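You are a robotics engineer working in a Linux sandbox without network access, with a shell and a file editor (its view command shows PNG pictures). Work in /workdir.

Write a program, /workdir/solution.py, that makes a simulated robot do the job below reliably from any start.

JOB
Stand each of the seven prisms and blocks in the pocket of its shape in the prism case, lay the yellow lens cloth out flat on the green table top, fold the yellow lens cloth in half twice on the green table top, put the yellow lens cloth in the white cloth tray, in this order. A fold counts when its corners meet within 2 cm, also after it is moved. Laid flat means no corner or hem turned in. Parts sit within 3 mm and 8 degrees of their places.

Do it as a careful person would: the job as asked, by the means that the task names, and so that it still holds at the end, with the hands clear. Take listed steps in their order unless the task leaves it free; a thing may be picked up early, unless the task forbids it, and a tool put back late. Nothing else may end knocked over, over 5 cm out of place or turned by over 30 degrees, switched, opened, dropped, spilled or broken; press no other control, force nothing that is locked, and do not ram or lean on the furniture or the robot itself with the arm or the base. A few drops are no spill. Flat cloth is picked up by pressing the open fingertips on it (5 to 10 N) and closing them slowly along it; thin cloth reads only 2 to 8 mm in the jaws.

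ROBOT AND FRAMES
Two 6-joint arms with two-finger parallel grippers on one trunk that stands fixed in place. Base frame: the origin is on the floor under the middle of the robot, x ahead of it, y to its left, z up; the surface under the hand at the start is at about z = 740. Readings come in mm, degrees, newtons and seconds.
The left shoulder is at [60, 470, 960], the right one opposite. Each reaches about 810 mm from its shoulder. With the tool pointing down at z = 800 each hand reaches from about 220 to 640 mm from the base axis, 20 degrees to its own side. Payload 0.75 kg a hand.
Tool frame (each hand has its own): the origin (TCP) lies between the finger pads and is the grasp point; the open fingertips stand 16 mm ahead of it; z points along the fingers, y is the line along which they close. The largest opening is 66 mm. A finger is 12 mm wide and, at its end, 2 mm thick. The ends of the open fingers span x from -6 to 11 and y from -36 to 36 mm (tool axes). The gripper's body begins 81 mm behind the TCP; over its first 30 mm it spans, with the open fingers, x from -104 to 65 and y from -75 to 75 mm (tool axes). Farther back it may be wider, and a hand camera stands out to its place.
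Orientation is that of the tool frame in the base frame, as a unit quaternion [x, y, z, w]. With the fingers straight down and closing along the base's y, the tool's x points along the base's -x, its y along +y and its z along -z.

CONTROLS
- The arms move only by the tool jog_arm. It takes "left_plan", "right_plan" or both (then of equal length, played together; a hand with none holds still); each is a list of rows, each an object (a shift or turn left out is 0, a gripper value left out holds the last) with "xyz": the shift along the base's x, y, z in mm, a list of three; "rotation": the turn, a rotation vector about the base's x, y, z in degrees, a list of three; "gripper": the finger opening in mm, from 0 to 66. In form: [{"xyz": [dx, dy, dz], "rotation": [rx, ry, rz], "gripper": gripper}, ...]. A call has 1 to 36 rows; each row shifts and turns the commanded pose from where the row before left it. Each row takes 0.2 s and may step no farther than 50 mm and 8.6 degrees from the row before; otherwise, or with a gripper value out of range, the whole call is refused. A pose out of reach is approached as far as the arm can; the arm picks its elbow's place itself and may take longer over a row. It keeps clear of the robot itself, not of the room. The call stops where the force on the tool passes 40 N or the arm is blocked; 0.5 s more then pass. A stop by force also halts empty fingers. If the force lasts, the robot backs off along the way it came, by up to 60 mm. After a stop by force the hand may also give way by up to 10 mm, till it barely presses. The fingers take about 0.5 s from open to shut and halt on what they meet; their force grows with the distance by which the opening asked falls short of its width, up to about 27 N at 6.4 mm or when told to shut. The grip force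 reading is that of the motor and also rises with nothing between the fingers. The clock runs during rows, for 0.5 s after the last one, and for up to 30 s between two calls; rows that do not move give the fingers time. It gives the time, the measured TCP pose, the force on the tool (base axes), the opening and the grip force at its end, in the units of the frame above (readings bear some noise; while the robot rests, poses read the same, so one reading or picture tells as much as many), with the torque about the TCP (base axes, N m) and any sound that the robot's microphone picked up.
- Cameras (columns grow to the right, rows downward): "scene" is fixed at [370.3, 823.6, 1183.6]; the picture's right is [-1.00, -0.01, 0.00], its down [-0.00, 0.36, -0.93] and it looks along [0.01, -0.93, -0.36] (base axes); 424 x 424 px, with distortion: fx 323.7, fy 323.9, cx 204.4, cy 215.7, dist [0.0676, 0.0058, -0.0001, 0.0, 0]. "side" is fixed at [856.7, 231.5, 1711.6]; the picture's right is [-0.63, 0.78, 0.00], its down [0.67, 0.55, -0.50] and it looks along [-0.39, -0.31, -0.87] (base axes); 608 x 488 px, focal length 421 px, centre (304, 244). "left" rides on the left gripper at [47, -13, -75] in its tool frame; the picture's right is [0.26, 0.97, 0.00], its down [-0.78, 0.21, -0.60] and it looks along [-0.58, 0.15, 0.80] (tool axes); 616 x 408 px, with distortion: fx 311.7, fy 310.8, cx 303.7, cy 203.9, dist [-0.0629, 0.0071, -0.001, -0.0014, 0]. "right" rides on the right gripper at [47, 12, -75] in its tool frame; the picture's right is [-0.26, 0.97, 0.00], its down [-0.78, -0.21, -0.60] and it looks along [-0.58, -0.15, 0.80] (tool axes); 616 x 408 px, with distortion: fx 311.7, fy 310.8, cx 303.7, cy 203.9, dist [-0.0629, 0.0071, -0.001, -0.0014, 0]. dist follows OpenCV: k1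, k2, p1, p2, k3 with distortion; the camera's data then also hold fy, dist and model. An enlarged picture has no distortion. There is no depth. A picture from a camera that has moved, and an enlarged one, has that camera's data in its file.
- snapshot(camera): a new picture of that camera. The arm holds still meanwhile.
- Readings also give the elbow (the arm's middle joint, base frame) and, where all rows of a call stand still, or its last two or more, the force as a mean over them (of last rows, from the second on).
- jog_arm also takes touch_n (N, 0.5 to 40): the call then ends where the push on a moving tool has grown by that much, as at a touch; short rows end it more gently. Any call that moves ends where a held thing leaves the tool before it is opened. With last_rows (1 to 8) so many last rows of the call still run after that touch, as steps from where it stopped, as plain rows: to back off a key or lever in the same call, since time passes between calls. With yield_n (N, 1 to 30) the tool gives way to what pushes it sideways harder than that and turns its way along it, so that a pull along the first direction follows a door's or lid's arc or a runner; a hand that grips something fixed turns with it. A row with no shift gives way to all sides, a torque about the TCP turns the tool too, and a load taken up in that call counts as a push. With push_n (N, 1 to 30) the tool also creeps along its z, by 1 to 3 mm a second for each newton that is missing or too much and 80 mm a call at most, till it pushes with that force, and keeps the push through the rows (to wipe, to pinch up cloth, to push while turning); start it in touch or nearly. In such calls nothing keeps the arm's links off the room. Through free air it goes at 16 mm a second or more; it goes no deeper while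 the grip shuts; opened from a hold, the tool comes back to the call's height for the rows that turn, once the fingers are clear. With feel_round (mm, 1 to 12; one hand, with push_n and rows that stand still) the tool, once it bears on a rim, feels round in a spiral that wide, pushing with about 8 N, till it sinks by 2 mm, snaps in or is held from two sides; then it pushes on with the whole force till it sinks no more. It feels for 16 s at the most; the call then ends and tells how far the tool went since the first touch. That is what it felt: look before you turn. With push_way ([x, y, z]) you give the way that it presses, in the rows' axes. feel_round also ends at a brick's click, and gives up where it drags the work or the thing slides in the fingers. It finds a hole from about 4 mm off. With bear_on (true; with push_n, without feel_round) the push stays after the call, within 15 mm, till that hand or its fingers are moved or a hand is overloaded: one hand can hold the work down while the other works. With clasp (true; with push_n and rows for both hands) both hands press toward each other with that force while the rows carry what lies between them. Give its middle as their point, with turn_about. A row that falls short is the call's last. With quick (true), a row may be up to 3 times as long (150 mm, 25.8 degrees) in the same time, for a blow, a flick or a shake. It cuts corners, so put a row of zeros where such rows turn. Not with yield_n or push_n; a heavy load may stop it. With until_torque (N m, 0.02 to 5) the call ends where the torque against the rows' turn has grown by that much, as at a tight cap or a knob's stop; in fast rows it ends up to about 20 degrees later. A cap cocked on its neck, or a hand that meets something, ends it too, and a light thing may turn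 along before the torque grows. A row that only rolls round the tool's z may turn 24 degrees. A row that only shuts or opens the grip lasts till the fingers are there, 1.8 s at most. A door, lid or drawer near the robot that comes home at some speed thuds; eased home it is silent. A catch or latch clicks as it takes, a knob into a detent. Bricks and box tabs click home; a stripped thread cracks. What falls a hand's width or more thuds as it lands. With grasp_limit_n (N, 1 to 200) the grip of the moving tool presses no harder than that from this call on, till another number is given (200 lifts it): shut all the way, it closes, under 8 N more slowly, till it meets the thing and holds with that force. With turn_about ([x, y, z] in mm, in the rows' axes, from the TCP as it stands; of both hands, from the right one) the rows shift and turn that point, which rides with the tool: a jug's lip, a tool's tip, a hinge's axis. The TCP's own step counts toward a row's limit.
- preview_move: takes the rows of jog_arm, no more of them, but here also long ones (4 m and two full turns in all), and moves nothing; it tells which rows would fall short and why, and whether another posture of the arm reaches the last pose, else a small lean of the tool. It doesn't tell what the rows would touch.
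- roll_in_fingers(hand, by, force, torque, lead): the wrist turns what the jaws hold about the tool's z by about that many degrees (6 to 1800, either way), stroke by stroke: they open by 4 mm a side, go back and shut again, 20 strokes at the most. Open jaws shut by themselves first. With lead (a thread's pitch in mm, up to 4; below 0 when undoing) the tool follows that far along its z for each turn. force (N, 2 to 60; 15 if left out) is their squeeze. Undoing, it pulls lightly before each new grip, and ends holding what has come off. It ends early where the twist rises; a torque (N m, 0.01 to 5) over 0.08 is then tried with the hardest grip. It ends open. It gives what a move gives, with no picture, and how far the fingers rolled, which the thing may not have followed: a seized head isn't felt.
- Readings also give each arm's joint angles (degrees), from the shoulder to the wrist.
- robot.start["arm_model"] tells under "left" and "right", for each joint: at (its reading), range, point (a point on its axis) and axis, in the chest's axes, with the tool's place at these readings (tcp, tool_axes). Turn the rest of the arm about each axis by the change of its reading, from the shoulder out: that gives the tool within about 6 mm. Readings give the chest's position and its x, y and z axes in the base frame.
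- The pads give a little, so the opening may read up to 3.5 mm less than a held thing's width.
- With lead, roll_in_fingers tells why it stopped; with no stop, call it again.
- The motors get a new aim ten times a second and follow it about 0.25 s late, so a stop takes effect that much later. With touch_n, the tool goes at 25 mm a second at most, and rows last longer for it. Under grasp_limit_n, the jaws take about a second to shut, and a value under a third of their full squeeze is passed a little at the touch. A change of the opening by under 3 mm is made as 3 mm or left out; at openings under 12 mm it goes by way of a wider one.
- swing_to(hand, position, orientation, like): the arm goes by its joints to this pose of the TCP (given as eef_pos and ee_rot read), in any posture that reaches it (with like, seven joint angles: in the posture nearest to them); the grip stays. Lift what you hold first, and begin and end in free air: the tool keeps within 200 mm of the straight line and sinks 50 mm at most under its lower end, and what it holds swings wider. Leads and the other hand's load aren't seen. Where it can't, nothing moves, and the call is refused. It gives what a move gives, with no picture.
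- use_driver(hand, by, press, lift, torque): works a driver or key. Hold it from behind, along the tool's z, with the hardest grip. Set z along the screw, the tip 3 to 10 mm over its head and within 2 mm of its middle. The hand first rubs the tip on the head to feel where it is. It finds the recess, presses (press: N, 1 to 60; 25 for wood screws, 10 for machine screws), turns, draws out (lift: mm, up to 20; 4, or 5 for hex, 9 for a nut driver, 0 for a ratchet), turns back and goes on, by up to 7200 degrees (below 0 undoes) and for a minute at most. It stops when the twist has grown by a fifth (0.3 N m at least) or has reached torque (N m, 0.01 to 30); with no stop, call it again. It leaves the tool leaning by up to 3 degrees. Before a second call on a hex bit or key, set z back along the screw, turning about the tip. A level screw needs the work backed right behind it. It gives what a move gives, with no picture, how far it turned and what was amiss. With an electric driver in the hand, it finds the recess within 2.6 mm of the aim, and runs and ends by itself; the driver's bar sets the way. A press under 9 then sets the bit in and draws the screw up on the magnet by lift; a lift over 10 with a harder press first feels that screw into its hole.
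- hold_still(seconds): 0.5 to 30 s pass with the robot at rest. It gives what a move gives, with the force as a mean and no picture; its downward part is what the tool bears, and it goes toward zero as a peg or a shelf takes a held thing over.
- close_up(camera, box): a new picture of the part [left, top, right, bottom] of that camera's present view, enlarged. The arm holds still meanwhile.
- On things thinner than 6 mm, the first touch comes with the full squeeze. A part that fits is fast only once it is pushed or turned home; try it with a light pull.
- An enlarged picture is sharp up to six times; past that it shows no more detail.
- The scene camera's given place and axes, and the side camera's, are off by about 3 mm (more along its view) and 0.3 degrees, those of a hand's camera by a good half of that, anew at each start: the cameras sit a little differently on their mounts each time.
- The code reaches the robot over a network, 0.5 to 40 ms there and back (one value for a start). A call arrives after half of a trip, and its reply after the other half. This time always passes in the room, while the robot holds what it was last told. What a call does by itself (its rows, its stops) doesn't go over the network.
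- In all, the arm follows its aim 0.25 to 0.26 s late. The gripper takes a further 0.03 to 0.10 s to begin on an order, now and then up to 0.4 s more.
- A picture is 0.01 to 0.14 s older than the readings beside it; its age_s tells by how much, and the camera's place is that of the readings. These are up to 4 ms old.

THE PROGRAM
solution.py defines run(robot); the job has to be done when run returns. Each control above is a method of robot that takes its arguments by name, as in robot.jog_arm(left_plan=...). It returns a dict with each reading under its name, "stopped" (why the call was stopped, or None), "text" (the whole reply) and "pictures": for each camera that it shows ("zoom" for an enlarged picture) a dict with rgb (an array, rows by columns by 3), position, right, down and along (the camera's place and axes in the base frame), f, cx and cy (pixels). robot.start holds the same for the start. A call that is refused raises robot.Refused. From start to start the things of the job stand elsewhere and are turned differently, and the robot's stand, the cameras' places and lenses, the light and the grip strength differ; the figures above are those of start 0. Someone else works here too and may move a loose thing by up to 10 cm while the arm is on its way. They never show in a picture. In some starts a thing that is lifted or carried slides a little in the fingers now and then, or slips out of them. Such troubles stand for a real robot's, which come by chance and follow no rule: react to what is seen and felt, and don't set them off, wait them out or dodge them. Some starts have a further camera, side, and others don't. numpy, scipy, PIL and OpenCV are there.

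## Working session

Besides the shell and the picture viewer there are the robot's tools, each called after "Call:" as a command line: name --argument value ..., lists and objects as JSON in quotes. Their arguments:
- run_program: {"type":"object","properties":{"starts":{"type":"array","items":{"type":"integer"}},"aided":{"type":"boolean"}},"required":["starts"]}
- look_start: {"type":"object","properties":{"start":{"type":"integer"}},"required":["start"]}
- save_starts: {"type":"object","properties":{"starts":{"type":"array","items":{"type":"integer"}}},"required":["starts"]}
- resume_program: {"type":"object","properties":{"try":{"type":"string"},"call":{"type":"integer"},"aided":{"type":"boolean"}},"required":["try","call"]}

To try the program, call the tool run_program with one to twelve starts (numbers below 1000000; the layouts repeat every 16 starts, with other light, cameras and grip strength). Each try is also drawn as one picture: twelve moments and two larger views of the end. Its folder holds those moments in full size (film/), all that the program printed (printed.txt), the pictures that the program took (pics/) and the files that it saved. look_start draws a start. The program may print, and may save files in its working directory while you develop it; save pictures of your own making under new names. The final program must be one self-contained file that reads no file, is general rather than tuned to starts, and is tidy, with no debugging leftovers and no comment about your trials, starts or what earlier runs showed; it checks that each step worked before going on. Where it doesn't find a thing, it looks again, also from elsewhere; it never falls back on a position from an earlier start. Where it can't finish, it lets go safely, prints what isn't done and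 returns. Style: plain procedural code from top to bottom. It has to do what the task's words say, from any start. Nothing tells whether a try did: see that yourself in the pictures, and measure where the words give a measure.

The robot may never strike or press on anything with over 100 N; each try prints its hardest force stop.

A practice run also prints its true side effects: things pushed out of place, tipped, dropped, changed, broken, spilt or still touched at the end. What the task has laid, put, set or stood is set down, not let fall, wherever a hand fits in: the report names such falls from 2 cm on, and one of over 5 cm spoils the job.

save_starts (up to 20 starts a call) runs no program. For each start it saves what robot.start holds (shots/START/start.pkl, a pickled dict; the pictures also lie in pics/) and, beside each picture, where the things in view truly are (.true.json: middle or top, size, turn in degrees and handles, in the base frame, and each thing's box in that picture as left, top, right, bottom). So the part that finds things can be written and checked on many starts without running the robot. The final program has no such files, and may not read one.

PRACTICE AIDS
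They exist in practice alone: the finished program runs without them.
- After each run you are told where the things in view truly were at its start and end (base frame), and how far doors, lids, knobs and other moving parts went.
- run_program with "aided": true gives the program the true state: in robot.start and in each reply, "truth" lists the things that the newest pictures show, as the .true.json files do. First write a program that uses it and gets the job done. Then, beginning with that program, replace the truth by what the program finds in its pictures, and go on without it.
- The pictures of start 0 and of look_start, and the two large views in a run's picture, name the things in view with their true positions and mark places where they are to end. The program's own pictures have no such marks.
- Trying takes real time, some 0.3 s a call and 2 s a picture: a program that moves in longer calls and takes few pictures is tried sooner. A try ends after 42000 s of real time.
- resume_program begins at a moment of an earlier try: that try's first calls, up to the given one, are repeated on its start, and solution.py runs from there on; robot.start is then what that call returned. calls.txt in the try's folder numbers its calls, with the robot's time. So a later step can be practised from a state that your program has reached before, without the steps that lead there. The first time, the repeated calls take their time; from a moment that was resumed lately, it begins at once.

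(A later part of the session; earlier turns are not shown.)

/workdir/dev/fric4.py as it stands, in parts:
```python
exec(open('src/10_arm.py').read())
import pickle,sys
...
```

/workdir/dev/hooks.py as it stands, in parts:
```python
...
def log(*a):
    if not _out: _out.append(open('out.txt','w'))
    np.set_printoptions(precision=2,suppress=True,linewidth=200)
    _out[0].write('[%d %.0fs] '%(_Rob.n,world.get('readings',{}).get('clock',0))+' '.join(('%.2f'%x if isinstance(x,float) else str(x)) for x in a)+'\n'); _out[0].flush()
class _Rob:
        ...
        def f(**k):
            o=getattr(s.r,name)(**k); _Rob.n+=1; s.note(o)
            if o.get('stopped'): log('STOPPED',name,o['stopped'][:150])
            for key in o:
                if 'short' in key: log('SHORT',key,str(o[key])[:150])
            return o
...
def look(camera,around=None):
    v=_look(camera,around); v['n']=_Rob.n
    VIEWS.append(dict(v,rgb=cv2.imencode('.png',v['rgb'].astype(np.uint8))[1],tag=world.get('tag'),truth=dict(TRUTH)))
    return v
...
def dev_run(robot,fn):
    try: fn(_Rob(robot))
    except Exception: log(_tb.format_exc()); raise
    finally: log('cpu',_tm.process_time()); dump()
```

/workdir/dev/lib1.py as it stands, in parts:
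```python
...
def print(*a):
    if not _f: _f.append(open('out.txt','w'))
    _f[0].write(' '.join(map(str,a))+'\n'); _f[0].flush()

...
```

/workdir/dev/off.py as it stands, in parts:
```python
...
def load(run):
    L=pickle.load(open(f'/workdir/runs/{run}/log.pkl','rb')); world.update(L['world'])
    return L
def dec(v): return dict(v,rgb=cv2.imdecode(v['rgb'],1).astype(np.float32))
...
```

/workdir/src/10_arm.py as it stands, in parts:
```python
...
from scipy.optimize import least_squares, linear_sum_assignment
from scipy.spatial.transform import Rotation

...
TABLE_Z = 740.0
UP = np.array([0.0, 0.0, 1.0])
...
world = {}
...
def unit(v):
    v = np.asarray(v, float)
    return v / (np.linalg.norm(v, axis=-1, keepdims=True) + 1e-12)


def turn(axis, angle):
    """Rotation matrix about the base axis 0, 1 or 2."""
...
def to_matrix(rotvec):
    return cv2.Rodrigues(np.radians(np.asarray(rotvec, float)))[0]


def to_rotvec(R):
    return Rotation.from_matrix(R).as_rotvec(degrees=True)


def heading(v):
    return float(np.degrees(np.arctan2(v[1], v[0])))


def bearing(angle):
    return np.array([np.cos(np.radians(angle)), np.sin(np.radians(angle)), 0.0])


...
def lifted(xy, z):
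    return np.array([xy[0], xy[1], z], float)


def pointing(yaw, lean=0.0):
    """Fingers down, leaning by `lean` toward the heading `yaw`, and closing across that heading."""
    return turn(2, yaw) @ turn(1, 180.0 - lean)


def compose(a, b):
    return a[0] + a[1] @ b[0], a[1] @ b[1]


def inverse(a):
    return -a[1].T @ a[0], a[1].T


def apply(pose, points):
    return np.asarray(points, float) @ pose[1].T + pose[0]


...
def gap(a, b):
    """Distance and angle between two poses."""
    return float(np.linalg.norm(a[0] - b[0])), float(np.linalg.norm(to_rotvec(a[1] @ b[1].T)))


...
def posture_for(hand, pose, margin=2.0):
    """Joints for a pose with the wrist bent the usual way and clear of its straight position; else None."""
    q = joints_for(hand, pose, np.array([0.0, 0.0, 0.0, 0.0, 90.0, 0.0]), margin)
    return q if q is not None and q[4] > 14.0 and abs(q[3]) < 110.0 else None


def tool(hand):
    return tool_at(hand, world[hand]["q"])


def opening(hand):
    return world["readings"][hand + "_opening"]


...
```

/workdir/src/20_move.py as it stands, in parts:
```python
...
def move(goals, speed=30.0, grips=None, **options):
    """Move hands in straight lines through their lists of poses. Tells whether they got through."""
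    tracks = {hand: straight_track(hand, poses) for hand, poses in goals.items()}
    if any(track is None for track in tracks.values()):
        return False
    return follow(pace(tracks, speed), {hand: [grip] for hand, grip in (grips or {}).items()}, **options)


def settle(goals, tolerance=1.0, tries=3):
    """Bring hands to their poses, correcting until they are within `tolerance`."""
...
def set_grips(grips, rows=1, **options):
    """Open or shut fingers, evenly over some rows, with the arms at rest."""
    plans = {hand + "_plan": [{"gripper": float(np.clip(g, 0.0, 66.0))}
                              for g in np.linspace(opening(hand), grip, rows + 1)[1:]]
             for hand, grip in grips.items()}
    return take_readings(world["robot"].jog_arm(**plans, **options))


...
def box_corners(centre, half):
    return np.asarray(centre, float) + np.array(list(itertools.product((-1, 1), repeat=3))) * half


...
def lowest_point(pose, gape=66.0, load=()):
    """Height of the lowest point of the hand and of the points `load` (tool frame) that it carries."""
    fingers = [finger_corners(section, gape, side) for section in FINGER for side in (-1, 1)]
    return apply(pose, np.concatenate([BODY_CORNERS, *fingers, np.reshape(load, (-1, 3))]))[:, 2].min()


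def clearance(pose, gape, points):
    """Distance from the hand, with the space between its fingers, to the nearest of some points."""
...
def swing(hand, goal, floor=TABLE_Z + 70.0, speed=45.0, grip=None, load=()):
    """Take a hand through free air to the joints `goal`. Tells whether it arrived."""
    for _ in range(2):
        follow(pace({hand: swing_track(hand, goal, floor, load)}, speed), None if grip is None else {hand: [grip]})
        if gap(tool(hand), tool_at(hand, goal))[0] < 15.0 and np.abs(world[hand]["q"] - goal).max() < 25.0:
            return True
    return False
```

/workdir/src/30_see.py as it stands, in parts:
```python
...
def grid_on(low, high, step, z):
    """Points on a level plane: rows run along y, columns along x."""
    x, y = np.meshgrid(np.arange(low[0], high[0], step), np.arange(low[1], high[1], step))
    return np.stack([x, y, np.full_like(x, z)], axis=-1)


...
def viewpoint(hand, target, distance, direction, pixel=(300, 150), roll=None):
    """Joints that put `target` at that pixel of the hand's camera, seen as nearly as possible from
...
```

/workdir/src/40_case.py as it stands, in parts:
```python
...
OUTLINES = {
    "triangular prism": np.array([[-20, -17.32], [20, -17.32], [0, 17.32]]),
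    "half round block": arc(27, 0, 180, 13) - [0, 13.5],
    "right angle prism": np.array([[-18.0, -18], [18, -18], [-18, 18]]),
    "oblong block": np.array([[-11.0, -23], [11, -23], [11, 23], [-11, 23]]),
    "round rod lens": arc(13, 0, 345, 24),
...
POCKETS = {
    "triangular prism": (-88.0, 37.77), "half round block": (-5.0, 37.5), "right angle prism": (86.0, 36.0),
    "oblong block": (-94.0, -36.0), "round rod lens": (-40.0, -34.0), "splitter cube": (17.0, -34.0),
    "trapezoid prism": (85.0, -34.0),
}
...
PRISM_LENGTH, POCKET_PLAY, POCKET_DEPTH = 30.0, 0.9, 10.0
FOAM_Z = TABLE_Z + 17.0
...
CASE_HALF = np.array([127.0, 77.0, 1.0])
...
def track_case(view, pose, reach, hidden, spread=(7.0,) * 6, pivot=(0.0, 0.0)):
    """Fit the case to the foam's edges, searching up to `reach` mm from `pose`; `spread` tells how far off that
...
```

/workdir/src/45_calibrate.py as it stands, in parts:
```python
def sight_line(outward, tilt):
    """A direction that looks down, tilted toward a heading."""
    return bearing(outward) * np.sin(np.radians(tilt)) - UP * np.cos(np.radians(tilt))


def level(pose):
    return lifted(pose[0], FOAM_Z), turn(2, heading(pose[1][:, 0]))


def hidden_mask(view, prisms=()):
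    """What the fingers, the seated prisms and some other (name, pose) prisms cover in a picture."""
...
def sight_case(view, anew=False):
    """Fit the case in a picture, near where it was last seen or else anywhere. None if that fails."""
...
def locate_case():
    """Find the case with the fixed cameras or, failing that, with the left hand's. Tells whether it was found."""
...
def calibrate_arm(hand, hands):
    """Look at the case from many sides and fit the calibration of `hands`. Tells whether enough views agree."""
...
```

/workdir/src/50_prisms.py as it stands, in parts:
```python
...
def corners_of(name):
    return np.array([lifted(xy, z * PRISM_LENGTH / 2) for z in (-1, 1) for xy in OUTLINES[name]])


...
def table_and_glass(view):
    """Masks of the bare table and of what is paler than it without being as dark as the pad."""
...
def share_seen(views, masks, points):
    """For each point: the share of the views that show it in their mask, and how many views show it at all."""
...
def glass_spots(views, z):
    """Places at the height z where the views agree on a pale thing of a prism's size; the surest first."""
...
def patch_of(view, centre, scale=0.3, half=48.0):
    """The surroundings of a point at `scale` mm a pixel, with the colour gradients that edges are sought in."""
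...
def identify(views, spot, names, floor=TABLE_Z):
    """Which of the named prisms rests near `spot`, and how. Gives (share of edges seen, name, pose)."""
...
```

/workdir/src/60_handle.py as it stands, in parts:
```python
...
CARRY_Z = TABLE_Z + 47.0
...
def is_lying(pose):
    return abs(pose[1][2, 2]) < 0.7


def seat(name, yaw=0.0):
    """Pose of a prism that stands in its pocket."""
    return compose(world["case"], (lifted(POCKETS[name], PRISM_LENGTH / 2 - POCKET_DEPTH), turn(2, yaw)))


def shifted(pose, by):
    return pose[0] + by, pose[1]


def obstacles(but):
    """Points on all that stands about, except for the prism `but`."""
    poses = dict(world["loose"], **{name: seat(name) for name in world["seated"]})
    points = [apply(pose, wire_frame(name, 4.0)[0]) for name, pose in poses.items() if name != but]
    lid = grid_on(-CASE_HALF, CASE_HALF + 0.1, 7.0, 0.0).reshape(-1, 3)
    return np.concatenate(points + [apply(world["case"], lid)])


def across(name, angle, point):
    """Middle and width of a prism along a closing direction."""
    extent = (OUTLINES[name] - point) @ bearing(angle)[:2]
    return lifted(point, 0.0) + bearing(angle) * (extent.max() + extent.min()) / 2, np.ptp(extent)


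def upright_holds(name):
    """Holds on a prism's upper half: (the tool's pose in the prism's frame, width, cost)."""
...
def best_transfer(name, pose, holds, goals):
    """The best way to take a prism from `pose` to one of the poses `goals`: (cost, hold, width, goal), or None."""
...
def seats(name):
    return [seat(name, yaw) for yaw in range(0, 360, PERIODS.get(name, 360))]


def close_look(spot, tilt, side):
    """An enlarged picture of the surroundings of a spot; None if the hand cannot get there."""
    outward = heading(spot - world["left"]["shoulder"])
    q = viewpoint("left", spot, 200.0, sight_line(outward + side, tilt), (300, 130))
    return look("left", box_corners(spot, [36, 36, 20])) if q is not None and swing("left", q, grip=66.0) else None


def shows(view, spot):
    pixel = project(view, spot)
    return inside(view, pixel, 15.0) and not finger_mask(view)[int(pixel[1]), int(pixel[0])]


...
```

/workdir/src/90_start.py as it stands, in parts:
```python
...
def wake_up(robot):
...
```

```bash
cd /workdir && cat src/60_handle.py src/90_start.py dev/hooks.py dev/off.py dev/e7.py dev/mk.sh dev/sheet.py
```

```text
# ---------------------------------------------------------------- handling the prisms, with the left hand

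CARRY_Z = TABLE_Z + 47.0
# Ways to pinch a prism: the heading along which the fingers close, a point of that line, and how unsteady it is.
PINCHES = {
    "triangular prism": [(angle, (0.0, -5.77), 0.0) for angle in (30, 90, 150)],
    "half round block": [(90, (0, 0), 0.0), (0, (0, -12.0), 60.0)],
    "right angle prism": [(45, (0, 0), 0.0), (135, (0, 0), 90.0)],
    "oblong block": [(0, (0, 0), 0.0), (90, (0, 0), 3.0)],
    "round rod lens": [(angle, (0, 0), 0.0) for angle in range(0, 180, 30)],
    "splitter cube": [(0, (0, 0), 0.0), (90, (0, 0), 0.0)],
    "trapezoid prism": [(90, (0, 0), 0.0), (0, (0, -10.0), 80.0)],
}


def righted(name, pose):
    """The same placement of a prism, described with its upper end up: every shape has a mirror line."""
    mirror = 45.0 if name == "right angle prism" else 90.0
    return pose if pose[1][2, 2] >= 0 else (pose[0], pose[1] @ to_matrix(180.0 * bearing(mirror)))


def is_lying(pose):
    return abs(pose[1][2, 2]) < 0.7


def seat(name, yaw=0.0):
    """Pose of a prism that stands in its pocket."""
    return compose(world["case"], (lifted(POCKETS[name], PRISM_LENGTH / 2 - POCKET_DEPTH), turn(2, yaw)))


def shifted(pose, by):
    return pose[0] + by, pose[1]


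def obstacles(but):
    """Points on all that stands about, except for the prism `but`."""
    poses = dict(world["loose"], **{name: seat(name) for name in world["seated"]})
    points = [apply(pose, wire_frame(name, 4.0)[0]) for name, pose in poses.items() if name != but]
    lid = grid_on(-CASE_HALF, CASE_HALF + 0.1, 7.0, 0.0).reshape(-1, 3)
    return np.concatenate(points + [apply(world["case"], lid)])


def across(name, angle, point):
    """Middle and width of a prism along a closing direction."""
    extent = (OUTLINES[name] - point) @ bearing(angle)[:2]
    return lifted(point, 0.0) + bearing(angle) * (extent.max() + extent.min()) / 2, np.ptp(extent)


def upright_holds(name):
    """Holds on a prism's upper half: (the tool's pose in the prism's frame, width, cost)."""
    for (angle, point, unsteady), side, lean in itertools.product(
            PINCHES[name], (-90, 90), (0, 12, -12, 24, -24, 34, -34, 44)):
        middle, width = across(name, angle, point)
        R = pointing(angle + side, lean)
        under = 5.0 * R[2, 2] - 6.5 * abs(R[2, 0])
        yield (middle - UP * under - 11.0 * R[:, 2], R), width, unsteady + 0.5 * abs(lean)


def strain(pose, gape, points, retreat):
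    """How awkward a pose of the tool is, or None if it or the way back from it is out of reach or cramped."""
    q, back = posture_for("left", pose), posture_for("left", shifted(pose, retreat))
    if q is None or back is None or np.abs(q - back).max() > 50.0 or lowest_point(pose, gape) < TABLE_Z - 1.5:
        return None
    room = clearance(pose, gape, points[points[:, 2] > FOAM_Z + 1.0])
    body = apply(pose, BODY_CORNERS)
    if room < 3.0 or clearance(pose, gape, points) < 1.5 or body[:, 2].min() < TABLE_Z + 15.0 or body[:, 0].min() < 150.0:
        return None
    return 3.0 * max(0.0, 10.0 - room) + max(0.0, 50.0 - q[2]) + max(0.0, 35.0 - q[4]) + 0.1 * abs(q[3]) + 0.03 * abs(q[5])


def best_transfer(name, pose, holds, goals):
    """The best way to take a prism from `pose` to one of the poses `goals`: (cost, hold, width, goal), or None."""
    points, best = obstacles(name), None
    for hold, width, cost in sorted(holds, key=lambda option: option[2]):
        if best and cost > best[0]:
            break
        grasp = compose(pose, hold)
        taking = strain(grasp, min(width + 14.0, 66.0), points, -45.0 * grasp[1][:, 2])
        for goal in goals if taking is not None else []:
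            leaving = strain(compose(goal, hold), width + 8.0, points, 40.0 * UP)
            if leaving is not None and (best is None or cost + taking + leaving < best[0]):
                best = (cost + taking + leaving, hold, width, goal)
    return best


def seats(name):
    return [seat(name, yaw) for yaw in range(0, 360, PERIODS.get(name, 360))]


def close_look(spot, tilt, side):
    """An enlarged picture of the surroundings of a spot; None if the hand cannot get there."""
    outward = heading(spot - world["left"]["shoulder"])
    q = viewpoint("left", spot, 200.0, sight_line(outward + side, tilt), (300, 130))
    return look("left", box_corners(spot, [36, 36, 20])) if q is not None and swing("left", q, grip=66.0) else None


def shows(view, spot):
    pixel = project(view, spot)
    return inside(view, pixel, 15.0) and not finger_mask(view)[int(pixel[1]), int(pixel[0])]


def examine(spots, views):
    """Tell which of the missing prisms rest at these spots, looking closer where the views leave doubt."""
    for spot in spots:
        names = [name for name in OUTLINES if name not in world["seated"] and name not in world["loose"]]
        known = list(world["loose"].values()) + [seat(name) for name in world["seated"]]
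        if not names or any(np.linalg.norm((pose[0] - spot)[:2]) < 17.0 for pose in known):
            continue
        seeing = [view for view in views if shows(view, spot)]
        share, name, pose = identify(seeing, spot, names) if len(seeing) > 1 else (0.0, None, None)
        if share < 0.65:
            near = [view for view in (close_look(spot, *way) for way in ((5, 0), (32, 60), (32, -60))) if view]
            share, name, pose = identify(near, spot, names) if len(near) > 1 else (0.0, None, None)
        if share > 0.6:
            world["loose"][name] = righted(name, pose)


def survey():
    """Look over the left arm's part of the table until all loose prisms are found."""
    world["loose"], views = {}, []
    rounds = [[(340, 130, -90), (350, 330, -90), (350, 480, 90), (420, 250, 90), (400, 330, 0)],
              [(330, 30, -45), (480, 80, -90), (520, 300, 0), (500, 520, 90), (340, 620, 90), (330, 300, 45)],
              [(400, -80, -60), (620, 150, -45), (650, 400, 0), (600, 620, 45), (420, 700, 60)]]
    for places in rounds:
        for x, y, roll in places:
            q = viewpoint("left", np.array([x, y, TABLE_Z]), 310.0, sight_line(roll, 12.0), (300, 170), roll)
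            if q is not None and swing("left", q, grip=66.0):
                views.append(look("left"))
        world["free"] = views
        examine([spot for spot in glass_spots(views, TABLE_Z + 16.0) if spot[0] > 225.0], views)
        if len(world["loose"]) + len(world["seated"]) == len(OUTLINES):
            break


def pick(name, hold, width):
    """Take a loose prism and lift it. Gives its pose in the tool's frame, or None if it is not where it was."""
    pose, gape = world["loose"][name], min(width + 14.0, 66.0)
    grasp = compose(pose, hold)
    q = posture_for("left", shifted(grasp, -45.0 * grasp[1][:, 2]))
    if q is None or not swing("left", q, floor=CARRY_Z + 15.0, grip=66.0):
        return None
    view = look("left", box_corners(pose[0], [30, 30, 18]))
    pose, share = track_prism([patch_of(view, pose[0], 0.25)], name, pose, 4.0, (0.1, 0.1, 2.0, 0.4, 0.4, 0.03))
    if share < 0.6:
        return None
    grasp = compose(pose, hold)
    if not move({"left": [shifted(grasp, -20.0 * grasp[1][:, 2])]}, 15.0, {"left": gape}):
        return None
    move({"left": [shifted(grasp, -4.0 * grasp[1][:, 2])]}, 6.0)
    settle({"left": grasp}, 0.9, 5)
    held = compose(inverse(tool("left")), pose)
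    held[0][1] -= (compose(inverse(tool("left")), grasp))[0][1]
    set_grips({"left": width - 2.0}, 3)
    set_grips({"left": 0.0})
    del world["loose"][name]
    lack = CARRY_Z - lowest_point(tool("left"), width, apply(held, corners_of(name)))
    move({"left": [shifted(tool("left"), lack * UP)]}, 15.0)
    return held


def see_held(name, held, reach=3.0, above=-np.inf):
    """The pose of the held prism in the tool's frame as the camera shows it, or None; and the picture."""
    pose = compose(tool("left"), held)
    view = look("left", box_corners(pose[0], [34, 34, 16]))
    patch = patch_of(view, pose[0], 0.16, 42.0)
    for reach in (reach, 8.0):
        fit, share = track_prism([patch], name, pose, reach, (0.3, 0.3, 0.6, 0.1, 0.1, 0.03), above)
        if share > 0.55:
            return compose(inverse(tool("left")), fit), view
    return None, view


def misplacement(name, pose, goal):
    """How far the corners of a prism's foot are, at worst, from being right over those of `goal`."""
    foot = corners_of(name)[:len(OUTLINES[name])]
    if name == "round rod lens":
        foot = foot.mean(axis=0, keepdims=True)
    return np.linalg.norm((apply(pose, foot) - apply(goal, foot))[:, :2], axis=1).max()


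# ---------------------------------------------------------------- the job

def wake_up(robot):
    start = robot.start
    world.update(robot=robot, sightings=[], stay=0, case=None, loose={}, seated=[],
                 lenses={camera: as_view(picture) for camera, picture in start["pictures"].items()})
    for hand in HANDS:
        shoulder = np.array(start["arm_model"][hand]["point"][1]) + [0.0, 0.0, start["chest position"][2]]
        world[hand] = {"shoulder": shoulder, "calibration": np.zeros(len(CALIBRATION_SPREAD)), "slack": np.zeros(6)}
        world[hand]["q"] = read_joints(hand, start)
        world[hand]["mount"] = compose(inverse(tool(hand)), world["lenses"][hand]["pose"])
    take_readings(start)


# ================= DEV HOOKS (not in the final program)
import pickle as _pk, time as _tm, traceback as _tb
_out=[]; VIEWS=[]; MOVES=[]; TRUTH={}
def log(*a):
    if not _out: _out.append(open('out.txt','w'))
    np.set_printoptions(precision=2,suppress=True,linewidth=200)
    _out[0].write('[%d %.0fs] '%(_Rob.n,world.get('readings',{}).get('clock',0))+' '.join(('%.2f'%x if isinstance(x,float) else str(x)) for x in a)+'\n'); _out[0].flush()
class _Rob:
    n=0
    def __init__(s,r): s.r=r; s.start=r.start; s.Refused=r.Refused; s.note(r.start)
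    def note(s,o):
        for t in o.get('truth') or []: TRUTH[t['name']]=t
    def __getattr__(s,name):
        def f(**k):
            o=getattr(s.r,name)(**k); _Rob.n+=1; s.note(o)
            if o.get('stopped'): log('STOPPED',name,o['stopped'][:150])
            for key in o:
                if 'short' in key: log('SHORT',key,str(o[key])[:150])
            return o
        return f
_look=look
def look(camera,around=None):
    v=_look(camera,around); v['n']=_Rob.n
    VIEWS.append(dict(v,rgb=cv2.imencode('.png',v['rgb'].astype(np.uint8))[1],tag=world.get('tag'),truth=dict(TRUTH)))
    return v
_follow=follow
def follow(paths,grips=None,**o):
    before={h:(world[h]['q'].copy(),world[h]['slack'].copy()) for h in paths}
    r=_follow(paths,grips,**o)
    for h in paths: MOVES.append((h,before[h],np.array(paths[h]),world[h]['q'].copy(),r,o))
    return r
def dump():
    _pk.dump(dict(views=VIEWS,moves=MOVES,world={k:v for k,v in world.items() if k not in('robot','readings')},truth=TRUTH),open('log.pkl','wb'))
def dev_run(robot,fn):
    try: fn(_Rob(robot))
    except Exception: log(_tb.format_exc()); raise
    finally: log('cpu',_tm.process_time()); dump()
import glob,pickle,sys,time,json
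exec(''.join(open(f).read() for f in sorted(glob.glob('/workdir/src/*.py'))))
np.set_printoptions(precision=2,suppress=True,linewidth=200)
class Fake:
    def __init__(s,n): s.start=pickle.load(open(f'/workdir/shots/{n%16}/start.pkl','rb'))
def truth0(n): return {t['name']:t for t in json.load(open(f'/workdir/shots/{n%16}/pics/000_side.true.json'))['things']}
def load(run):
    L=pickle.load(open(f'/workdir/runs/{run}/log.pkl','rb')); world.update(L['world'])
    return L
def dec(v): return dict(v,rgb=cv2.imdecode(v['rgb'],1).astype(np.float32))
def show(ims,cols,w=None,fn='/workdir/v/a.png'):
    ims=[np.clip(i,0,255).astype(np.uint8) for i in ims]; ims=[np.dstack([i]*3) if i.ndim==2 else i for i in ims]
    w=w or 1800//cols; h=int(w*ims[0].shape[0]/ims[0].shape[1]); o=[]
    for im in ims:
        s=min(w/im.shape[1],h/im.shape[0]); im=cv2.resize(im,None,fx=s,fy=s,interpolation=cv2.INTER_AREA)[:h,:w]; b=np.zeros((h,w,3),np.uint8); b[:im.shape[0],:im.shape[1]]=im; o.append(b)
    while len(o)%cols: o.append(np.zeros((h,w,3),np.uint8))
    cv2.imwrite(fn,np.vstack([np.hstack(o[i:i+cols]) for i in range(0,len(o),cols)])[:,:,::-1])
def draw_prism(im,view,name,pose,col=(255,0,0)):
    fr=wire_frame(name,1.5); w=edges_in_sight(fr,apply(inverse(pose),view['pose'][0]))
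    for p in project(view,apply(pose,fr[0][w>0])): cv2.circle(im,(int(p[0]*8),int(p[1]*8)),6,col,-1,cv2.LINE_AA,3)
    return im
def u8(v): return np.ascontiguousarray(np.clip(v['rgb'],0,255).astype(np.uint8))
def insert(name, held, yaw):
    def over(height):
        return compose(shifted(seat(name, yaw), (POCKET_DEPTH + height) * world['case'][1][:,2]), inverse(held))
    def state():
        p=compose(tool('left'),held); g=seat(name,yaw); rel=compose(inverse(g),p)
        return 'off',rel[0]-[0,0,POCKET_DEPTH],to_rotvec(rel[1]),'mis',misplacement(name,rel,(np.zeros(3),np.eye(3))),'F',np.array(world['readings']['left_force'])
    def measure(above=-np.inf):
        nonlocal held
        h,v=see_held(name,held,above=above)
        log('  held',h and (h[0]-held[0],to_rotvec(h[1]@held[1].T)),'open',opening('left'))
        if h: held=h
        w=look('left'); f=sight_case(w,in_front=[(name,compose(tool('left'),held))])
        if f:
            d=apply(f[0],lifted(POCKETS[name],0))-apply(world['case'],lifted(POCKETS[name],0))
            log('  case',d,to_rotvec(f[0][1]@world['case'][1].T),f[2]); world['case']=f[0]
        else: log('  case lost')
        VIEWS[-1]['fit']=VIEWS[-2]['fit']=(name,compose(tool('left'),held),world['case'])
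    q=posture_for('left',over(CARRY_Z-FOAM_Z))
    swing('left',q,floor=CARRY_Z,speed=30,load=apply(held,corners_of(name)))
    measure(); move({'left':[over(6)]},10); log(*state()); measure(); log(*state())
    for attempt in range(4):
        for i in range(12):
            move({'left':[over(2)]},5); st=state(); log('   ',*st)
            if st[4]<.5: break
        move({'left':[over(-4)]},2); st=state(); log(' down',*st)
        if st[1][2]<-1.5: break
        measure(FOAM_Z); log(' blocked',*state()); move({'left':[over(3)]},5)
    move({'left':[over(-10)]},3); log(' down',*state())
    move({'left':[over(-14)]},2); log(' down',*state())
    measure(FOAM_Z+1); log(' end',*state())
    set_grips({'left':opening('left')+10},2)
    move({'left':[shifted(tool('left'),45*UP)]},12)
    world['seated'].append(name); world['case']=level(world['case'])
def main(robot):
    wake_up(robot)
    log(locate_case(),calibrate_arm('left',['left']),world['left']['calibration'])
    world['tag']='survey'; survey(); log({n:p[0] for n,p in world['loose'].items()})
    while True:
        plans={n:best_transfer(n,p,list(upright_holds(n)),seats(n)) for n,p in world['loose'].items() if not is_lying(p)}
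        log({n:p and round(p[0]) for n,p in plans.items()})
        plans={n:p for n,p in plans.items() if p}
        if not plans: break
        name=max(plans,key=lambda n:np.linalg.norm(seat(n)[0]-world['left']['shoulder']))
        cost,hold,width,goal=plans[name]; world['tag']=name
        log(name,'width',width,'lean',np.degrees(np.arcsin(-hold[1][2,0])))
        held=pick(name,hold,width)
        if held is None: log('not there'); survey(); continue
        insert(name,held,heading((world['case'][1].T@goal[1])[:,0]))
def run(robot): dev_run(robot,main)
#!/bin/bash
cd /workdir; cat src/*.py dev/hooks.py "$@" > solution.py; python3 -m py_compile solution.py
import sys,glob,cv2,numpy as np
# sheet.py run cols width [from to] [filter]
run=sys.argv[1]; cols=int(sys.argv[2]); w=int(sys.argv[3])
fs=[f for f in sorted(glob.glob(f'runs/{run}/pics/*.png'),key=lambda f:int(f.split('/')[-1].split('_')[0])) if '/000_' not in f]
if len(sys.argv)>5: fs=fs[int(sys.argv[4]):int(sys.argv[5]) or None]
h=w*2//3; ims=[]
for f in fs:
    im=cv2.imread(f); s=min(w/im.shape[1],h/im.shape[0]); im=cv2.resize(im,None,fx=s,fy=s,interpolation=cv2.INTER_AREA)[:h,:w]
    o=np.zeros((h,w,3),np.uint8); o[:im.shape[0],:im.shape[1]]=im; cv2.putText(o,f.split('/')[-1][:-4],(3,14),0,.5,(0,255,255),1); ims.append(o)
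while len(ims)%cols: ims.append(np.zeros((h,w,3),np.uint8))
cv2.imwrite('v/a.png',np.vstack([np.hstack(ims[i:i+cols]) for i in range(0,len(ims),cols)])); print(len(fs))
```

View /workdir/start0/pics/000_side.png

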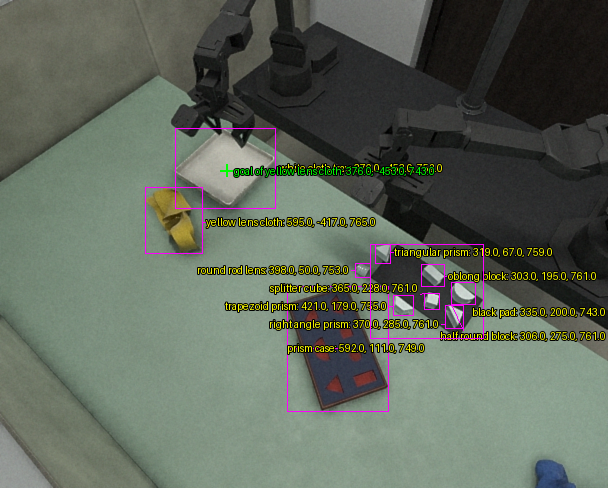

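```bash
cd /workdir && python3 - <<'E'
import json,numpy as np
for n in range(16):
    t={x['name']:x for x in json.load(open(f'shots/{n}/pics/000_side.true.json'))['things']}
    if n==0: print(list(t)); print(json.dumps(t['yellow lens cloth'])[:900])
    s=f'{n}: '
    for k,v in t.items():
        if any(w in k for w in('case','tray','pad','cloth','shirt')):
            c=v.get('centre') or v.get('middle') or v.get('top')
            s+=f"{k.split()[-1]} {np.round(c[:2]).astype(int).tolist()} y{v.get('yaw',0):.0f}  "
    print(s)
E
```

```text
['prism case', 'triangular prism', 'half round block', 'right angle prism', 'oblong block', 'round rod lens', 'splitter cube', 'trapezoid prism', 'yellow lens cloth', 'green table top', 'white cloth tray inside', 'black pad', 'white cloth tray']
{"name": "yellow lens cloth", "centre": [595.0, -417.0, 765.0], "corners": [[601.0, -554.0, 741.0], [651.0, -344.0, 792.0], [612.0, -315.0, 752.0], [536.0, -534.0, 741.0]], "top_z": 808.0, "own_corners": [[605.0, -319.0, 741.0], [604.0, -424.0, 740.0], [601.0, -554.0, 741.0], [546.0, -415.0, 761.0]], "lies_open": 0.2, "box": [145, 187, 202, 253]}
0: case [592, 111] y-123  cloth [595, -417] y0  inside [376, -453] y-86  pad [335, 200] y-90  tray [376, -453] y-86  
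1: case [589, 359] y-54  cloth [562, -253] y0  inside [383, -244] y-106  tray [383, -244] y-106  pad [335, 400] y-90  
2: case [595, 148] y59  cloth [555, -416] y0  inside [369, -392] y-79  tray [369, -392] y-79  pad [340, 201] y-90  
3: case [592, 361] y171  cloth [576, -270] y0  inside [384, -163] y-104  pad [335, 400] y-90  tray [384, -163] y-104  
4: case [584, 200] y-50  cloth [596, -466] y0  inside [385, -420] y-83  pad [334, 207] y-80  tray [385, -420] y-83  
5: case [575, 342] y96  cloth [595, -212] y0  inside [394, -195] y-98  tray [394, -195] y-98  pad [335, 400] y-90  
6: case [563, 422] y102  cloth [612, -292] y0  inside [380, -208] y-76  pad [335, 400] y-90  tray [380, -208] y-76  
7: case [563, 272] y98  cloth [584, -218] y0  inside [376, -202] y-100  pad [332, 398] y-84  tray [376, -202] y-100  
8: case [551, 356] y96  cloth [596, -279] y0  inside [393, -221] y-102  pad [339, 403] y-90  tray [393, -221] y-102  
9: case [569, 392] y-59  cloth [656, -263] y0  inside [387, -147] y-72  pad [337, 400] y-91  tray [387, -147] y-72  
10: case [564, 441] y-11  cloth [583, -275] y0  inside [370, -211] y-83  pad [334, 400] y-91  tray [370, -211] y-83  
11: case [568, 323] y-115  cloth [562, -284] y0  inside [387, -244] y-76  pad [335, 400] y-90  tray [387, -244] y-76  
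12: case [587, 369] y-179  cloth [609, -305] y0  inside [359, -247] y-84  tray [359, -247] y-84  pad [331, 396] y-88  
13: case [589, 407] y28  cloth [611, -298] y0  inside [368, -220] y-85  tray [368, -220] y-85  pad [326, 398] y-91  
14: case [533, 256] y-65  cloth [538, -396] y0  inside [339, -387] y-101  pad [285, 250] y-90  tray [339, -387] y-101  
15: case [567, 135] y54  cloth [588, -404] y0  inside [393, -432] y-97  pad [328, 195] y-89  tray [393, -432] y-97  
```

```bash
cd /workdir && python3 - <<'E'
import re
s=open('src/60_handle.py').read()
s=s.replace('''def righted(name, pose):
    """The same placement of a prism, described with its upper end up: every shape has a mirror line."""
    mirror = 45.0 if name == "right angle prism" else 90.0
    return pose if pose[1][2, 2] >= 0 else (pose[0], pose[1] @ to_matrix(180.0 * bearing(mirror)))
''','''def end_swap(name):
    """The half turn that swaps a prism's ends and leaves its shape as it is: every shape has a mirror line."""
    return np.zeros(3), to_matrix(180.0 * bearing(45.0 if name == "right angle prism" else 90.0))


def righted(name, pose):
    return pose if pose[1][2, 2] >= 0 else compose(pose, end_swap(name))
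''')
s=s.replace('''def strain(pose''','''def lying_holds(name, pose):
    """Holds that slant along a lying prism, so that a quarter turn about the closing line stands it up."""
    down = unit(lifted(-pose[1][2], 0.0))
    depths, angle = OUTLINES[name] @ down[:2], heading(down)
    spread = OUTLINES[name] @ bearing(angle + 90.0)[:2]
    widest = depths[(spread > spread.max() - 1.0) | (spread < spread.min() + 1.0)].mean()
    middle, width = across(name, angle + 90.0, down[:2] * min(widest, depths.max() - 13.0))
    for lean in (51, 54, 48, -39, -36, -42):
        R = pointing(angle if lean > 0 else angle + 180.0, lean)
        yield (middle + 2.0 * UP - 10.0 * R[:, 2], R), width, 0.0


def strain(pose''')
s=s.replace('''    room = clearance(pose, gape, points[points[:, 2] > FOAM_Z + 1.0])
''','''    room = min(clearance(way, gape, points[points[:, 2] > FOAM_Z + 1.0]) for way in (pose, shifted(pose, retreat / 2)))
''')
a=s.index('def examine(')
s=s[:a]+'''def over_case(point, margin=0.0):
    return bool(np.all(np.abs(apply(inverse(world["case"]), point)[:2]) < CASE_HALF[:2] + margin))


def examine(spots, views):
    """Tell which of the missing prisms rest at these spots, looking closer where the views leave doubt."""
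    for spot in spots:
        names = [name for name in OUTLINES if name not in world["seated"] and name not in world["loose"]]
        known = list(world["loose"].values()) + [seat(name) for name in world["seated"]]
        if not names or any(np.linalg.norm((pose[0] - spot)[:2]) < 17.0 for pose in known):
            continue
        floors = [FOAM_Z - POCKET_DEPTH, FOAM_Z - 3.0] if over_case(spot) else [TABLE_Z]
        share, seeing = 0.0, [view for view in views if shows(view, spot)]
        for closer in (False, True):
            if closer and share < 0.65:
                seeing = [view for view in (close_look(spot, *way) for way in ((5, 0), (32, 60), (32, -60))) if view]
            if share < 0.65 and len(seeing) > 1:
                share, name, pose = max((identify(seeing, spot, names, z) for z in floors), key=lambda fit: fit[0])
        if share > 0.6:
            world["loose"][name] = righted(name, pose)


def look_at_case(side=0.0, tilt=15.0):
    """Find the case anew and look at it with the left hand. Gives the picture, or None."""
    for searched in (False, True):
        if searched and not locate_case():
            break
        away = world["case"][0] - world["left"]["shoulder"]
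        q = viewpoint("left", world["case"][0], 280.0, sight_line(heading(away) + side, tilt), (300, 150))
        if q is not None and swing("left", q, grip=66.0):
            view = look("left")
            fit = sight_case(view)
            if fit:
                world["case"] = level(fit[0])
                return view
    return None


def survey():
    """Look over the left arm's part of the table until all loose prisms are found."""
    world["loose"], views = {}, [view for view in [look_at_case()] if view]
    rounds = [[(340, 130, -90), (350, 330, -90), (350, 480, 90), (420, 250, 90), (400, 330, 0)],
              [(330, 30, -45), (480, 80, -90), (520, 300, 0), (500, 520, 90), (340, 620, 90), (330, 300, 45)],
              [(400, -80, -60), (620, 150, -45), (650, 400, 0), (600, 620, 45), (420, 700, 60)]]
    for places in rounds:
        for x, y, roll in places:
            q = viewpoint("left", np.array([x, y, TABLE_Z]), 310.0, sight_line(roll, 12.0), (300, 170), roll)
            if q is not None and swing("left", q, grip=66.0):
                views.append(look("left"))
        world["surveyed"] = views
        spots = [spot for spot in glass_spots(views, TABLE_Z + 16.0) if spot[0] > 225.0 and not over_case(spot, -5.0)]
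        examine(spots + [spot for spot in glass_spots(views, FOAM_Z + 13.0) if over_case(spot, 10.0)], views)
        if len(world["loose"]) + len(world["seated"]) == len(OUTLINES):
            break


def free_spots(name):
    """A few places on the bare table with room for a prism and the hand round it, the handiest first."""
    grid, views = grid_on((260, -60), (620, 700), 5.0, TABLE_Z), world["surveyed"]
    share, count = share_seen(views, [table_and_glass(view)[0] for view in views], grid)
    bare = np.pad((share > 0.6) & (count > 0.5), 1)
    room = np.minimum(ndimage.distance_transform_edt(bare)[1:-1, 1:-1] * 5.0 + 25.0,
                      cKDTree(obstacles(name)[:, :2]).query(grid[..., :2])[0])
    reach = np.linalg.norm((grid - world["left"]["shoulder"])[..., :2], axis=2)
    way = np.linalg.norm(grid - world["loose"][name][0], axis=2)
    merit, spots = np.minimum(room, 100.0) - 0.15 * np.abs(reach - 430.0) - 0.05 * way - 1e3 * (room < 55.0), []
    while len(spots) < 5 and merit.max() > -500.0:
        spots.append(grid[np.unravel_index(merit.argmax(), merit.shape)])
        merit[np.linalg.norm(grid - spots[-1], axis=2) < 60.0] = -1e3
    return spots


def way_round(name):
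    """A transfer that stands a prism on the bare table, turned so that it can go into its pocket from there."""
    pose, options = world["loose"][name], []
    starts = [pose, compose(pose, end_swap(name))] if is_lying(pose) else [pose]
    for spot in free_spots(name):
        for start, yaw in itertools.product(starts, range(0, 360, 30)):
            goal = (spot + UP * PRISM_LENGTH / 2, turn(2, yaw))
            holds = lying_holds(name, start) if is_lying(pose) else upright_holds(name)
            transfer = best_transfer(name, start, holds, [goal])
            options += [(transfer, start)] if transfer else []
        options.sort(key=lambda option: option[0][0])
        for transfer, start in options[:8]:
            if best_transfer(name, transfer[3], upright_holds(name), seats(name)):
                world["loose"][name] = start
                return transfer
    if options and is_lying(pose):
        world["loose"][name] = options[0][1]
        return options[0][0]
    return None


def holding():
    return opening("left") > 8.0


def pick(name, hold, width):
    """Take a loose prism and lift it. Gives its pose in the tool's frame, or None if that failed."""
    pose, gape = world["loose"][name], min(width + 14.0, 66.0)
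    grasp = compose(pose, hold)
    q = posture_for("left", shifted(grasp, -45.0 * grasp[1][:, 2]))
    if q is None or not swing("left", q, floor=CARRY_Z + 15.0, grip=66.0):
        return None
    patch = patch_of(look("left", box_corners(pose[0], [30, 30, 18])), pose[0], 0.25)
    above = FOAM_Z if over_case(pose[0]) else -np.inf
    pose, share = track_prism([patch], name, pose, 4.0, (0.1, 0.1, 2.0, 0.4, 0.4, 0.03), above)
    grasp = compose(pose, hold)
    if share < 0.6 or not move({"left": [shifted(grasp, -20.0 * grasp[1][:, 2])]}, 15.0, {"left": gape}):
        return None
    move({"left": [shifted(grasp, -4.0 * grasp[1][:, 2])]}, 6.0)
    settle({"left": grasp}, 0.9, 5)
    held = compose(inverse(tool("left")), pose)
    held[0][1] -= compose(inverse(tool("left")), grasp)[0][1]
    set_grips({"left": width - 2.0}, 3)
    set_grips({"left": 0.0})
    del world["loose"][name]
    raise_load(name, held)
    return held if holding() else None


def raise_load(name, held):
    lack = CARRY_Z - lowest_point(tool("left"), opening("left"), apply(held, corners_of(name)))
    move({"left": [shifted(tool("left"), lack * UP)]}, 15.0)


def carry(name, held, goal):
    """Take the held prism to a place at carrying height over `goal`. Tells whether it got there."""
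    over = compose((lifted(goal[0], CARRY_Z + PRISM_LENGTH / 2), goal[1]), inverse(held))
    q = posture_for("left", over, margin=0.5)
    return q is not None and swing("left", q, CARRY_Z, 30.0, load=apply(held, corners_of(name))) and holding()


def see_held(view, name, held, above=-np.inf):
    """The pose of the held prism in the tool's frame as a picture shows it, or None."""
    pose = compose(tool("left"), held)
    patch = patch_of(view, pose[0], 0.16, 42.0)
    for reach, slack in ((3.0, 1.0), (8.0, 0.3)):
        fit, share = track_prism([patch], name, pose, reach, slack * np.array([0.3, 0.3, 0.6, 0.1, 0.1, 0.03]), above)
        if share > 0.55 and holding():
            return compose(inverse(tool("left")), fit)
    return None


def see_pocket(view, name, held):
    """Fit the case round a pocket, in a picture taken with its prism in the hand. Tells whether that worked."""
    hidden = hidden_mask(view, [(name, compose(tool("left"), held))])
    for reach, spread, length in ((3.0, (1.5, 1.5, 0.3, 0.1, 0.1, 0.7), 60.0), (12.0, (6, 6, 1, 0.3, 0.3, 3), 120.0)):
        fit = track_case(view, level(world["case"]), reach, hidden, spread, POCKETS[name])
        if fit and fit[2] > length:
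            world["case"] = fit[0]
            return True
    return False


def let_go(by=10.0):
    set_grips({"left": opening("left") + by}, 2)
    move({"left": [shifted(tool("left"), 45.0 * UP)]}, 12.0)


def set_down(name, held, goal):
    """Stand the held prism on the table at `goal`. Tells whether it was still in the hand by then."""
    if not carry(name, held, goal):
        return False
    held = see_held(look("left"), name, held) or held
    for pose in (compose(goal, inverse(held)), tool("left")):
        height = apply(compose(pose, held), corners_of(name))[:, 2].min() - TABLE_Z
        if move({"left": [shifted(pose, (5.0 - height) * UP)]}, 10.0):
            break
    move({"left": [shifted(tool("left"), -7.0 * UP)]}, 2.0)
    world["loose"][name] = (lifted(compose(tool("left"), held)[0], goal[0][2]), goal[1])
    kept = holding()
    let_go(16.0)
    return kept


def put_aside(name, held):
    """Get the held prism out of the hand and onto the bare table, as it is turned now."""
    world["loose"][name] = compose(tool("left"), held)
    yaw = heading(world["loose"][name][1][:, 0]) - heading(tool("left")[0] - world["left"]["shoulder"])
    for spot in free_spots(name):
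        goal = (spot + UP * PRISM_LENGTH / 2, turn(2, yaw + heading(spot - world["left"]["shoulder"])))
        if not holding() or set_down(name, held, goal):
            break


def misplacement(name, pose, goal):
    """How far the corners of a prism's foot are, at worst, from being right over those of `goal`."""
    foot = corners_of(name)[:len(OUTLINES[name])]
    if name == "round rod lens":
        foot = foot.mean(axis=0, keepdims=True)
    return np.linalg.norm((apply(pose, foot) - apply(goal, foot))[:, :2], axis=1).max()


def insert(name, held, yaw):
    """Stand the held prism in its pocket. Gives None when it is in, else its last known pose in the tool's frame."""
    def lower_to(height, speed):
        return move({"left": [compose(shifted(seat(name, yaw), (POCKET_DEPTH + height) * UP), inverse(held))]}, speed)

    def height_now():
        return compose(tool("left"), held)[0][2] - seat(name)[0][2] - POCKET_DEPTH

    def measure():
        nonlocal held
        view = look("left")
        seen = see_held(view, name, held, FOAM_Z + 0.5)
        held = seen or held
        return seen is not None and see_pocket(view, name, held)

    if not (carry(name, held, seat(name, yaw)) and measure()):
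        if not (holding() and locate_case() and carry(name, held, seat(name, yaw)) and measure()):
            return held
    for _ in range(5):
        if not (lower_to(5.0, 10.0) and measure()):
            break
        for tries in range(14):
            lower_to(2.0, 5.0)
            if misplacement(name, compose(tool("left"), held), seat(name, yaw)) < 0.4 + 0.04 * tries:
                break
        lower_to(-4.0, 2.0)
        if height_now() < -1.5:
            lower_to(-POCKET_DEPTH, 3.0)
            lower_to(-POCKET_DEPTH - 4.0, 2.0)
            if measure() and height_now() < 2.5 - POCKET_DEPTH:
                let_go()
                return None
    raise_load(name, held)
    return held


def check_seats():
    """Look at the case from three sides and keep as seated only the prisms that stand right in their pockets."""
    views = [view for view in (look_at_case(*way) for way in ((-60, 30), (60, 30), (0, 10))) if view]
    for name, yaw in list(world["seated"].items()):
        goal = seat(name, yaw)
        patches = [patch_of(view, goal[0]) for view in views if shows(view, goal[0])]
        pose, share = track_prism(patches, name, goal, 4.0, above=FOAM_Z + 1.0)
        if share < 0.5 or gap(pose, goal)[0] > 3.5 or pose[1][2, 2] < np.cos(np.radians(6.0)):
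            del world["seated"][name]


def next_transfer():
    """The prism to move next, its transfer, and whether that ends in the pocket. Far pockets come first."""
    names = sorted(world["loose"], key=lambda name: (
        not over_case(world["loose"][name][0]), -np.linalg.norm(seat(name)[0] - world["left"]["shoulder"])))
    for name in names:
        pose = world["loose"][name]
        transfer = None if is_lying(pose) else best_transfer(name, pose, upright_holds(name), seats(name))
        if transfer:
            return name, transfer, True
    for name in names:
        transfer = way_round(name)
        if transfer:
            return name, transfer, False
    return None, None, False


def stand_prisms():
    """Bring all prisms into their pockets. Tells whether they are seen to stand there."""
    for _ in range(30):
        if len(world["seated"]) == len(OUTLINES):
            check_seats()
            if len(world["seated"]) == len(OUTLINES):
                return True
        if not world["loose"]:
            survey()
        name, transfer, final = next_transfer()
        held = transfer and pick(name, *transfer[1:3])
        if held and final:
            yaw = heading((world["case"][1].T @ transfer[3][1])[:, 0])
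            held = insert(name, held, yaw)
            world["case"] = level(world["case"])
            if held is None:
                world["seated"][name] = yaw
                continue
        elif held and set_down(name, held, transfer[3]):
            continue
        if held:
            put_aside(name, held)
        world["loose"] = {}
    return False
'''
open('src/60_handle.py','w').write(s)
s=open('src/10_arm.py').read()
s=s.replace('from scipy.spatial.transform','from scipy.spatial import cKDTree\nfrom scipy.spatial.transform')
open('src/10_arm.py','w').write(s)
s=open('src/90_start.py').read().replace('seated=[]','seated={}')
open('src/90_start.py','w').write(s)
E
cat > dev/trace.py <<'E'
def _short(x):
    if isinstance(x,tuple) and len(x)==2 and isinstance(x[0],np.ndarray) and x[0].shape==(3,) and getattr(x[1],'shape',0)==(3,3):
        return '<%s tilt%.0f yaw%.0f>'%(np.round(x[0],1).tolist(),np.degrees(np.arccos(np.clip(x[1][2,2],-1,1))),heading(x[1][:,0]))
    if isinstance(x,(tuple,list)): return '('+', '.join(_short(y) for y in x[:6])+')'
    if isinstance(x,dict): return 'view' if 'rgb' in x else '{'+', '.join(k[:6]+':'+_short(v) for k,v in x.items())+'}'
    if isinstance(x,np.ndarray): return str(np.round(x,1).tolist()) if x.size<13 else 'arr'+str(x.shape)
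    if isinstance(x,(float,np.floating)): return '%.2f'%x
    return str(x)[:40]
_depth=[0]
def trace(*names,args=3):
    for n in names:
        def mk(n,f):
            def g(*a,**k):
                _depth[0]+=1
                try: r=f(*a,**k)
                finally: _depth[0]-=1
                log('  '*_depth[0]+n,_short(a[:args]),'->',_short(r),'open %.1f %.1f'%(opening('left'),opening('right')))
                return r
            return g
        globals()[n]=mk(n,globals()[n])
E
cat > dev/e8.py <<'E'
trace('locate_case','calibrate_arm','look_at_case','next_transfer','pick','carry','see_pocket','set_down','put_aside','insert','check_seats','stand_prisms',args=1)
trace('see_held','identify',args=0)
_survey=survey
def survey():
    world['tag']='survey'; _survey(); world['tag']=None; log('survey',_short(world['loose']))
_tp=track_prism
def track_prism(patches,name,pose,*a,**k):
    r=_tp(patches,name,pose,*a,**k)
    if world.get('tag')!='survey': log('      tp',name[:6],r[0][0]-pose[0],to_rotvec(r[0][1]@pose[1].T),r[1]); VIEWS[-1]['fit']=(name,r[0],world['case'])
    return r
_mis=misplacement
def misplacement(name,pose,goal):
    r=_mis(name,pose,goal); log('      mis',r,'h',pose[0][2]-goal[0][2]-10); return r
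def main(robot):
    wake_up(robot)
    locate_case(); calibrate_arm('left',['left']); log(world['left']['calibration'],[round(s['misfit'],1) for s in world['sightings']])
    print(stand_prisms(),world['readings']['clock'])
def run(robot): dev_run(robot,main)
E
sed -i 's#dev/hooks.py#dev/hooks.py dev/trace.py#' dev/mk.sh; dev/mk.sh dev/e8.py
cat > dev/t10.py <<'E'
exec(open('/workdir/dev/off.py').read())
L=load(sys.argv[1]); world['seated']={}
vs=[dec(v) for v in L['views'] if v['tag']=='survey'][:5]
world['surveyed']=vs; world['loose']={}
for name in OUTLINES:
  for down in ([-90] if name!='right angle prism' else [-90,45]):
    for yaw in (0,50,100):
        d=bearing(down); R=turn(2,yaw)@np.array([UP,np.cross(UP,d),-d])
        p=np.array([400,330,0.]); p[2]=TABLE_Z-(R@corners_of(name).T)[2].min()
        world['loose']={name:(p,R)}; t=time.time(); r=way_round(name)
        print(name,yaw,r and (round(r[0]),round(np.degrees(np.arcsin(-r[1][1][2,0]))),r[2],r[3][0]),round(time.time()-t,1))
E
ls runs | tail -4; python3 dev/t10.py $(ls runs | grep 012 | head -1)
```

```text
010_start3
011_start1
012_start1
012_start6
triangular prism 0 (7, -42, np.float64(40.0), array([360., 160., 755.])) 0.1
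triangular prism 50 (9, -42, np.float64(40.0), array([360., 160., 755.])) 0.2
triangular prism 100 (9, -42, np.float64(40.0), array([360., 160., 755.])) 0.2
half round block 0 (7, -42, np.float64(54.0), array([360., 160., 755.])) 0.1
half round block 50 (9, -42, np.float64(54.0), array([360., 160., 755.])) 0.2
half round block 100 (9, -42, np.float64(54.0), array([360., 160., 755.])) 0.2
right angle prism 0 (7, -42, np.float64(36.0), array([360., 160., 755.])) 0.1
right angle prism 50 (9, -42, np.float64(36.0), array([360., 160., 755.])) 0.2
right angle prism 100 (9, -42, np.float64(36.0), array([360., 160., 755.])) 0.2
right angle prism 0 (8, -42, np.float64(50.91168824543142), array([360., 160., 755.])) 0.1
right angle prism 50 (10, -42, np.float64(50.91168824543142), array([360., 160., 755.])) 0.2
right angle prism 100 (10, -39, np.float64(50.91168824543142), array([360., 160., 755.])) 0.2
oblong block 0 (7, -36, np.float64(22.0), array([360., 160., 755.])) 0.1
oblong block 50 (9, -42, np.float64(22.0), array([360., 160., 755.])) 0.2
oblong block 100 (9, -42, np.float64(22.00000000000001), array([360., 160., 755.])) 0.2
round rod lens 0 (7, -42, np.float64(26.0), array([360., 160., 755.])) 0.3
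round rod lens 50 (9, -42, np.float64(26.0), array([360., 160., 755.])) 0.3
round rod lens 100 (9, -42, np.float64(26.0), array([360., 160., 755.])) 0.3
splitter cube 0 (7, -42, np.float64(25.0), array([360., 160., 755.])) 0.1
splitter cube 50 (9, -42, np.float64(25.0), array([360., 160., 755.])) 0.2
splitter cube 100 (9, -42, np.float64(25.000000000000007), array([360., 160., 755.])) 0.2
trapezoid prism 0 (7, -42, np.float64(52.0), array([360., 160., 755.])) 0.1
trapezoid prism 50 (9, -42, np.float64(52.0), array([360., 160., 755.])) 0.2
trapezoid prism 100 (9, -39, np.float64(52.0), array([360., 160., 755.])) 0.2
```

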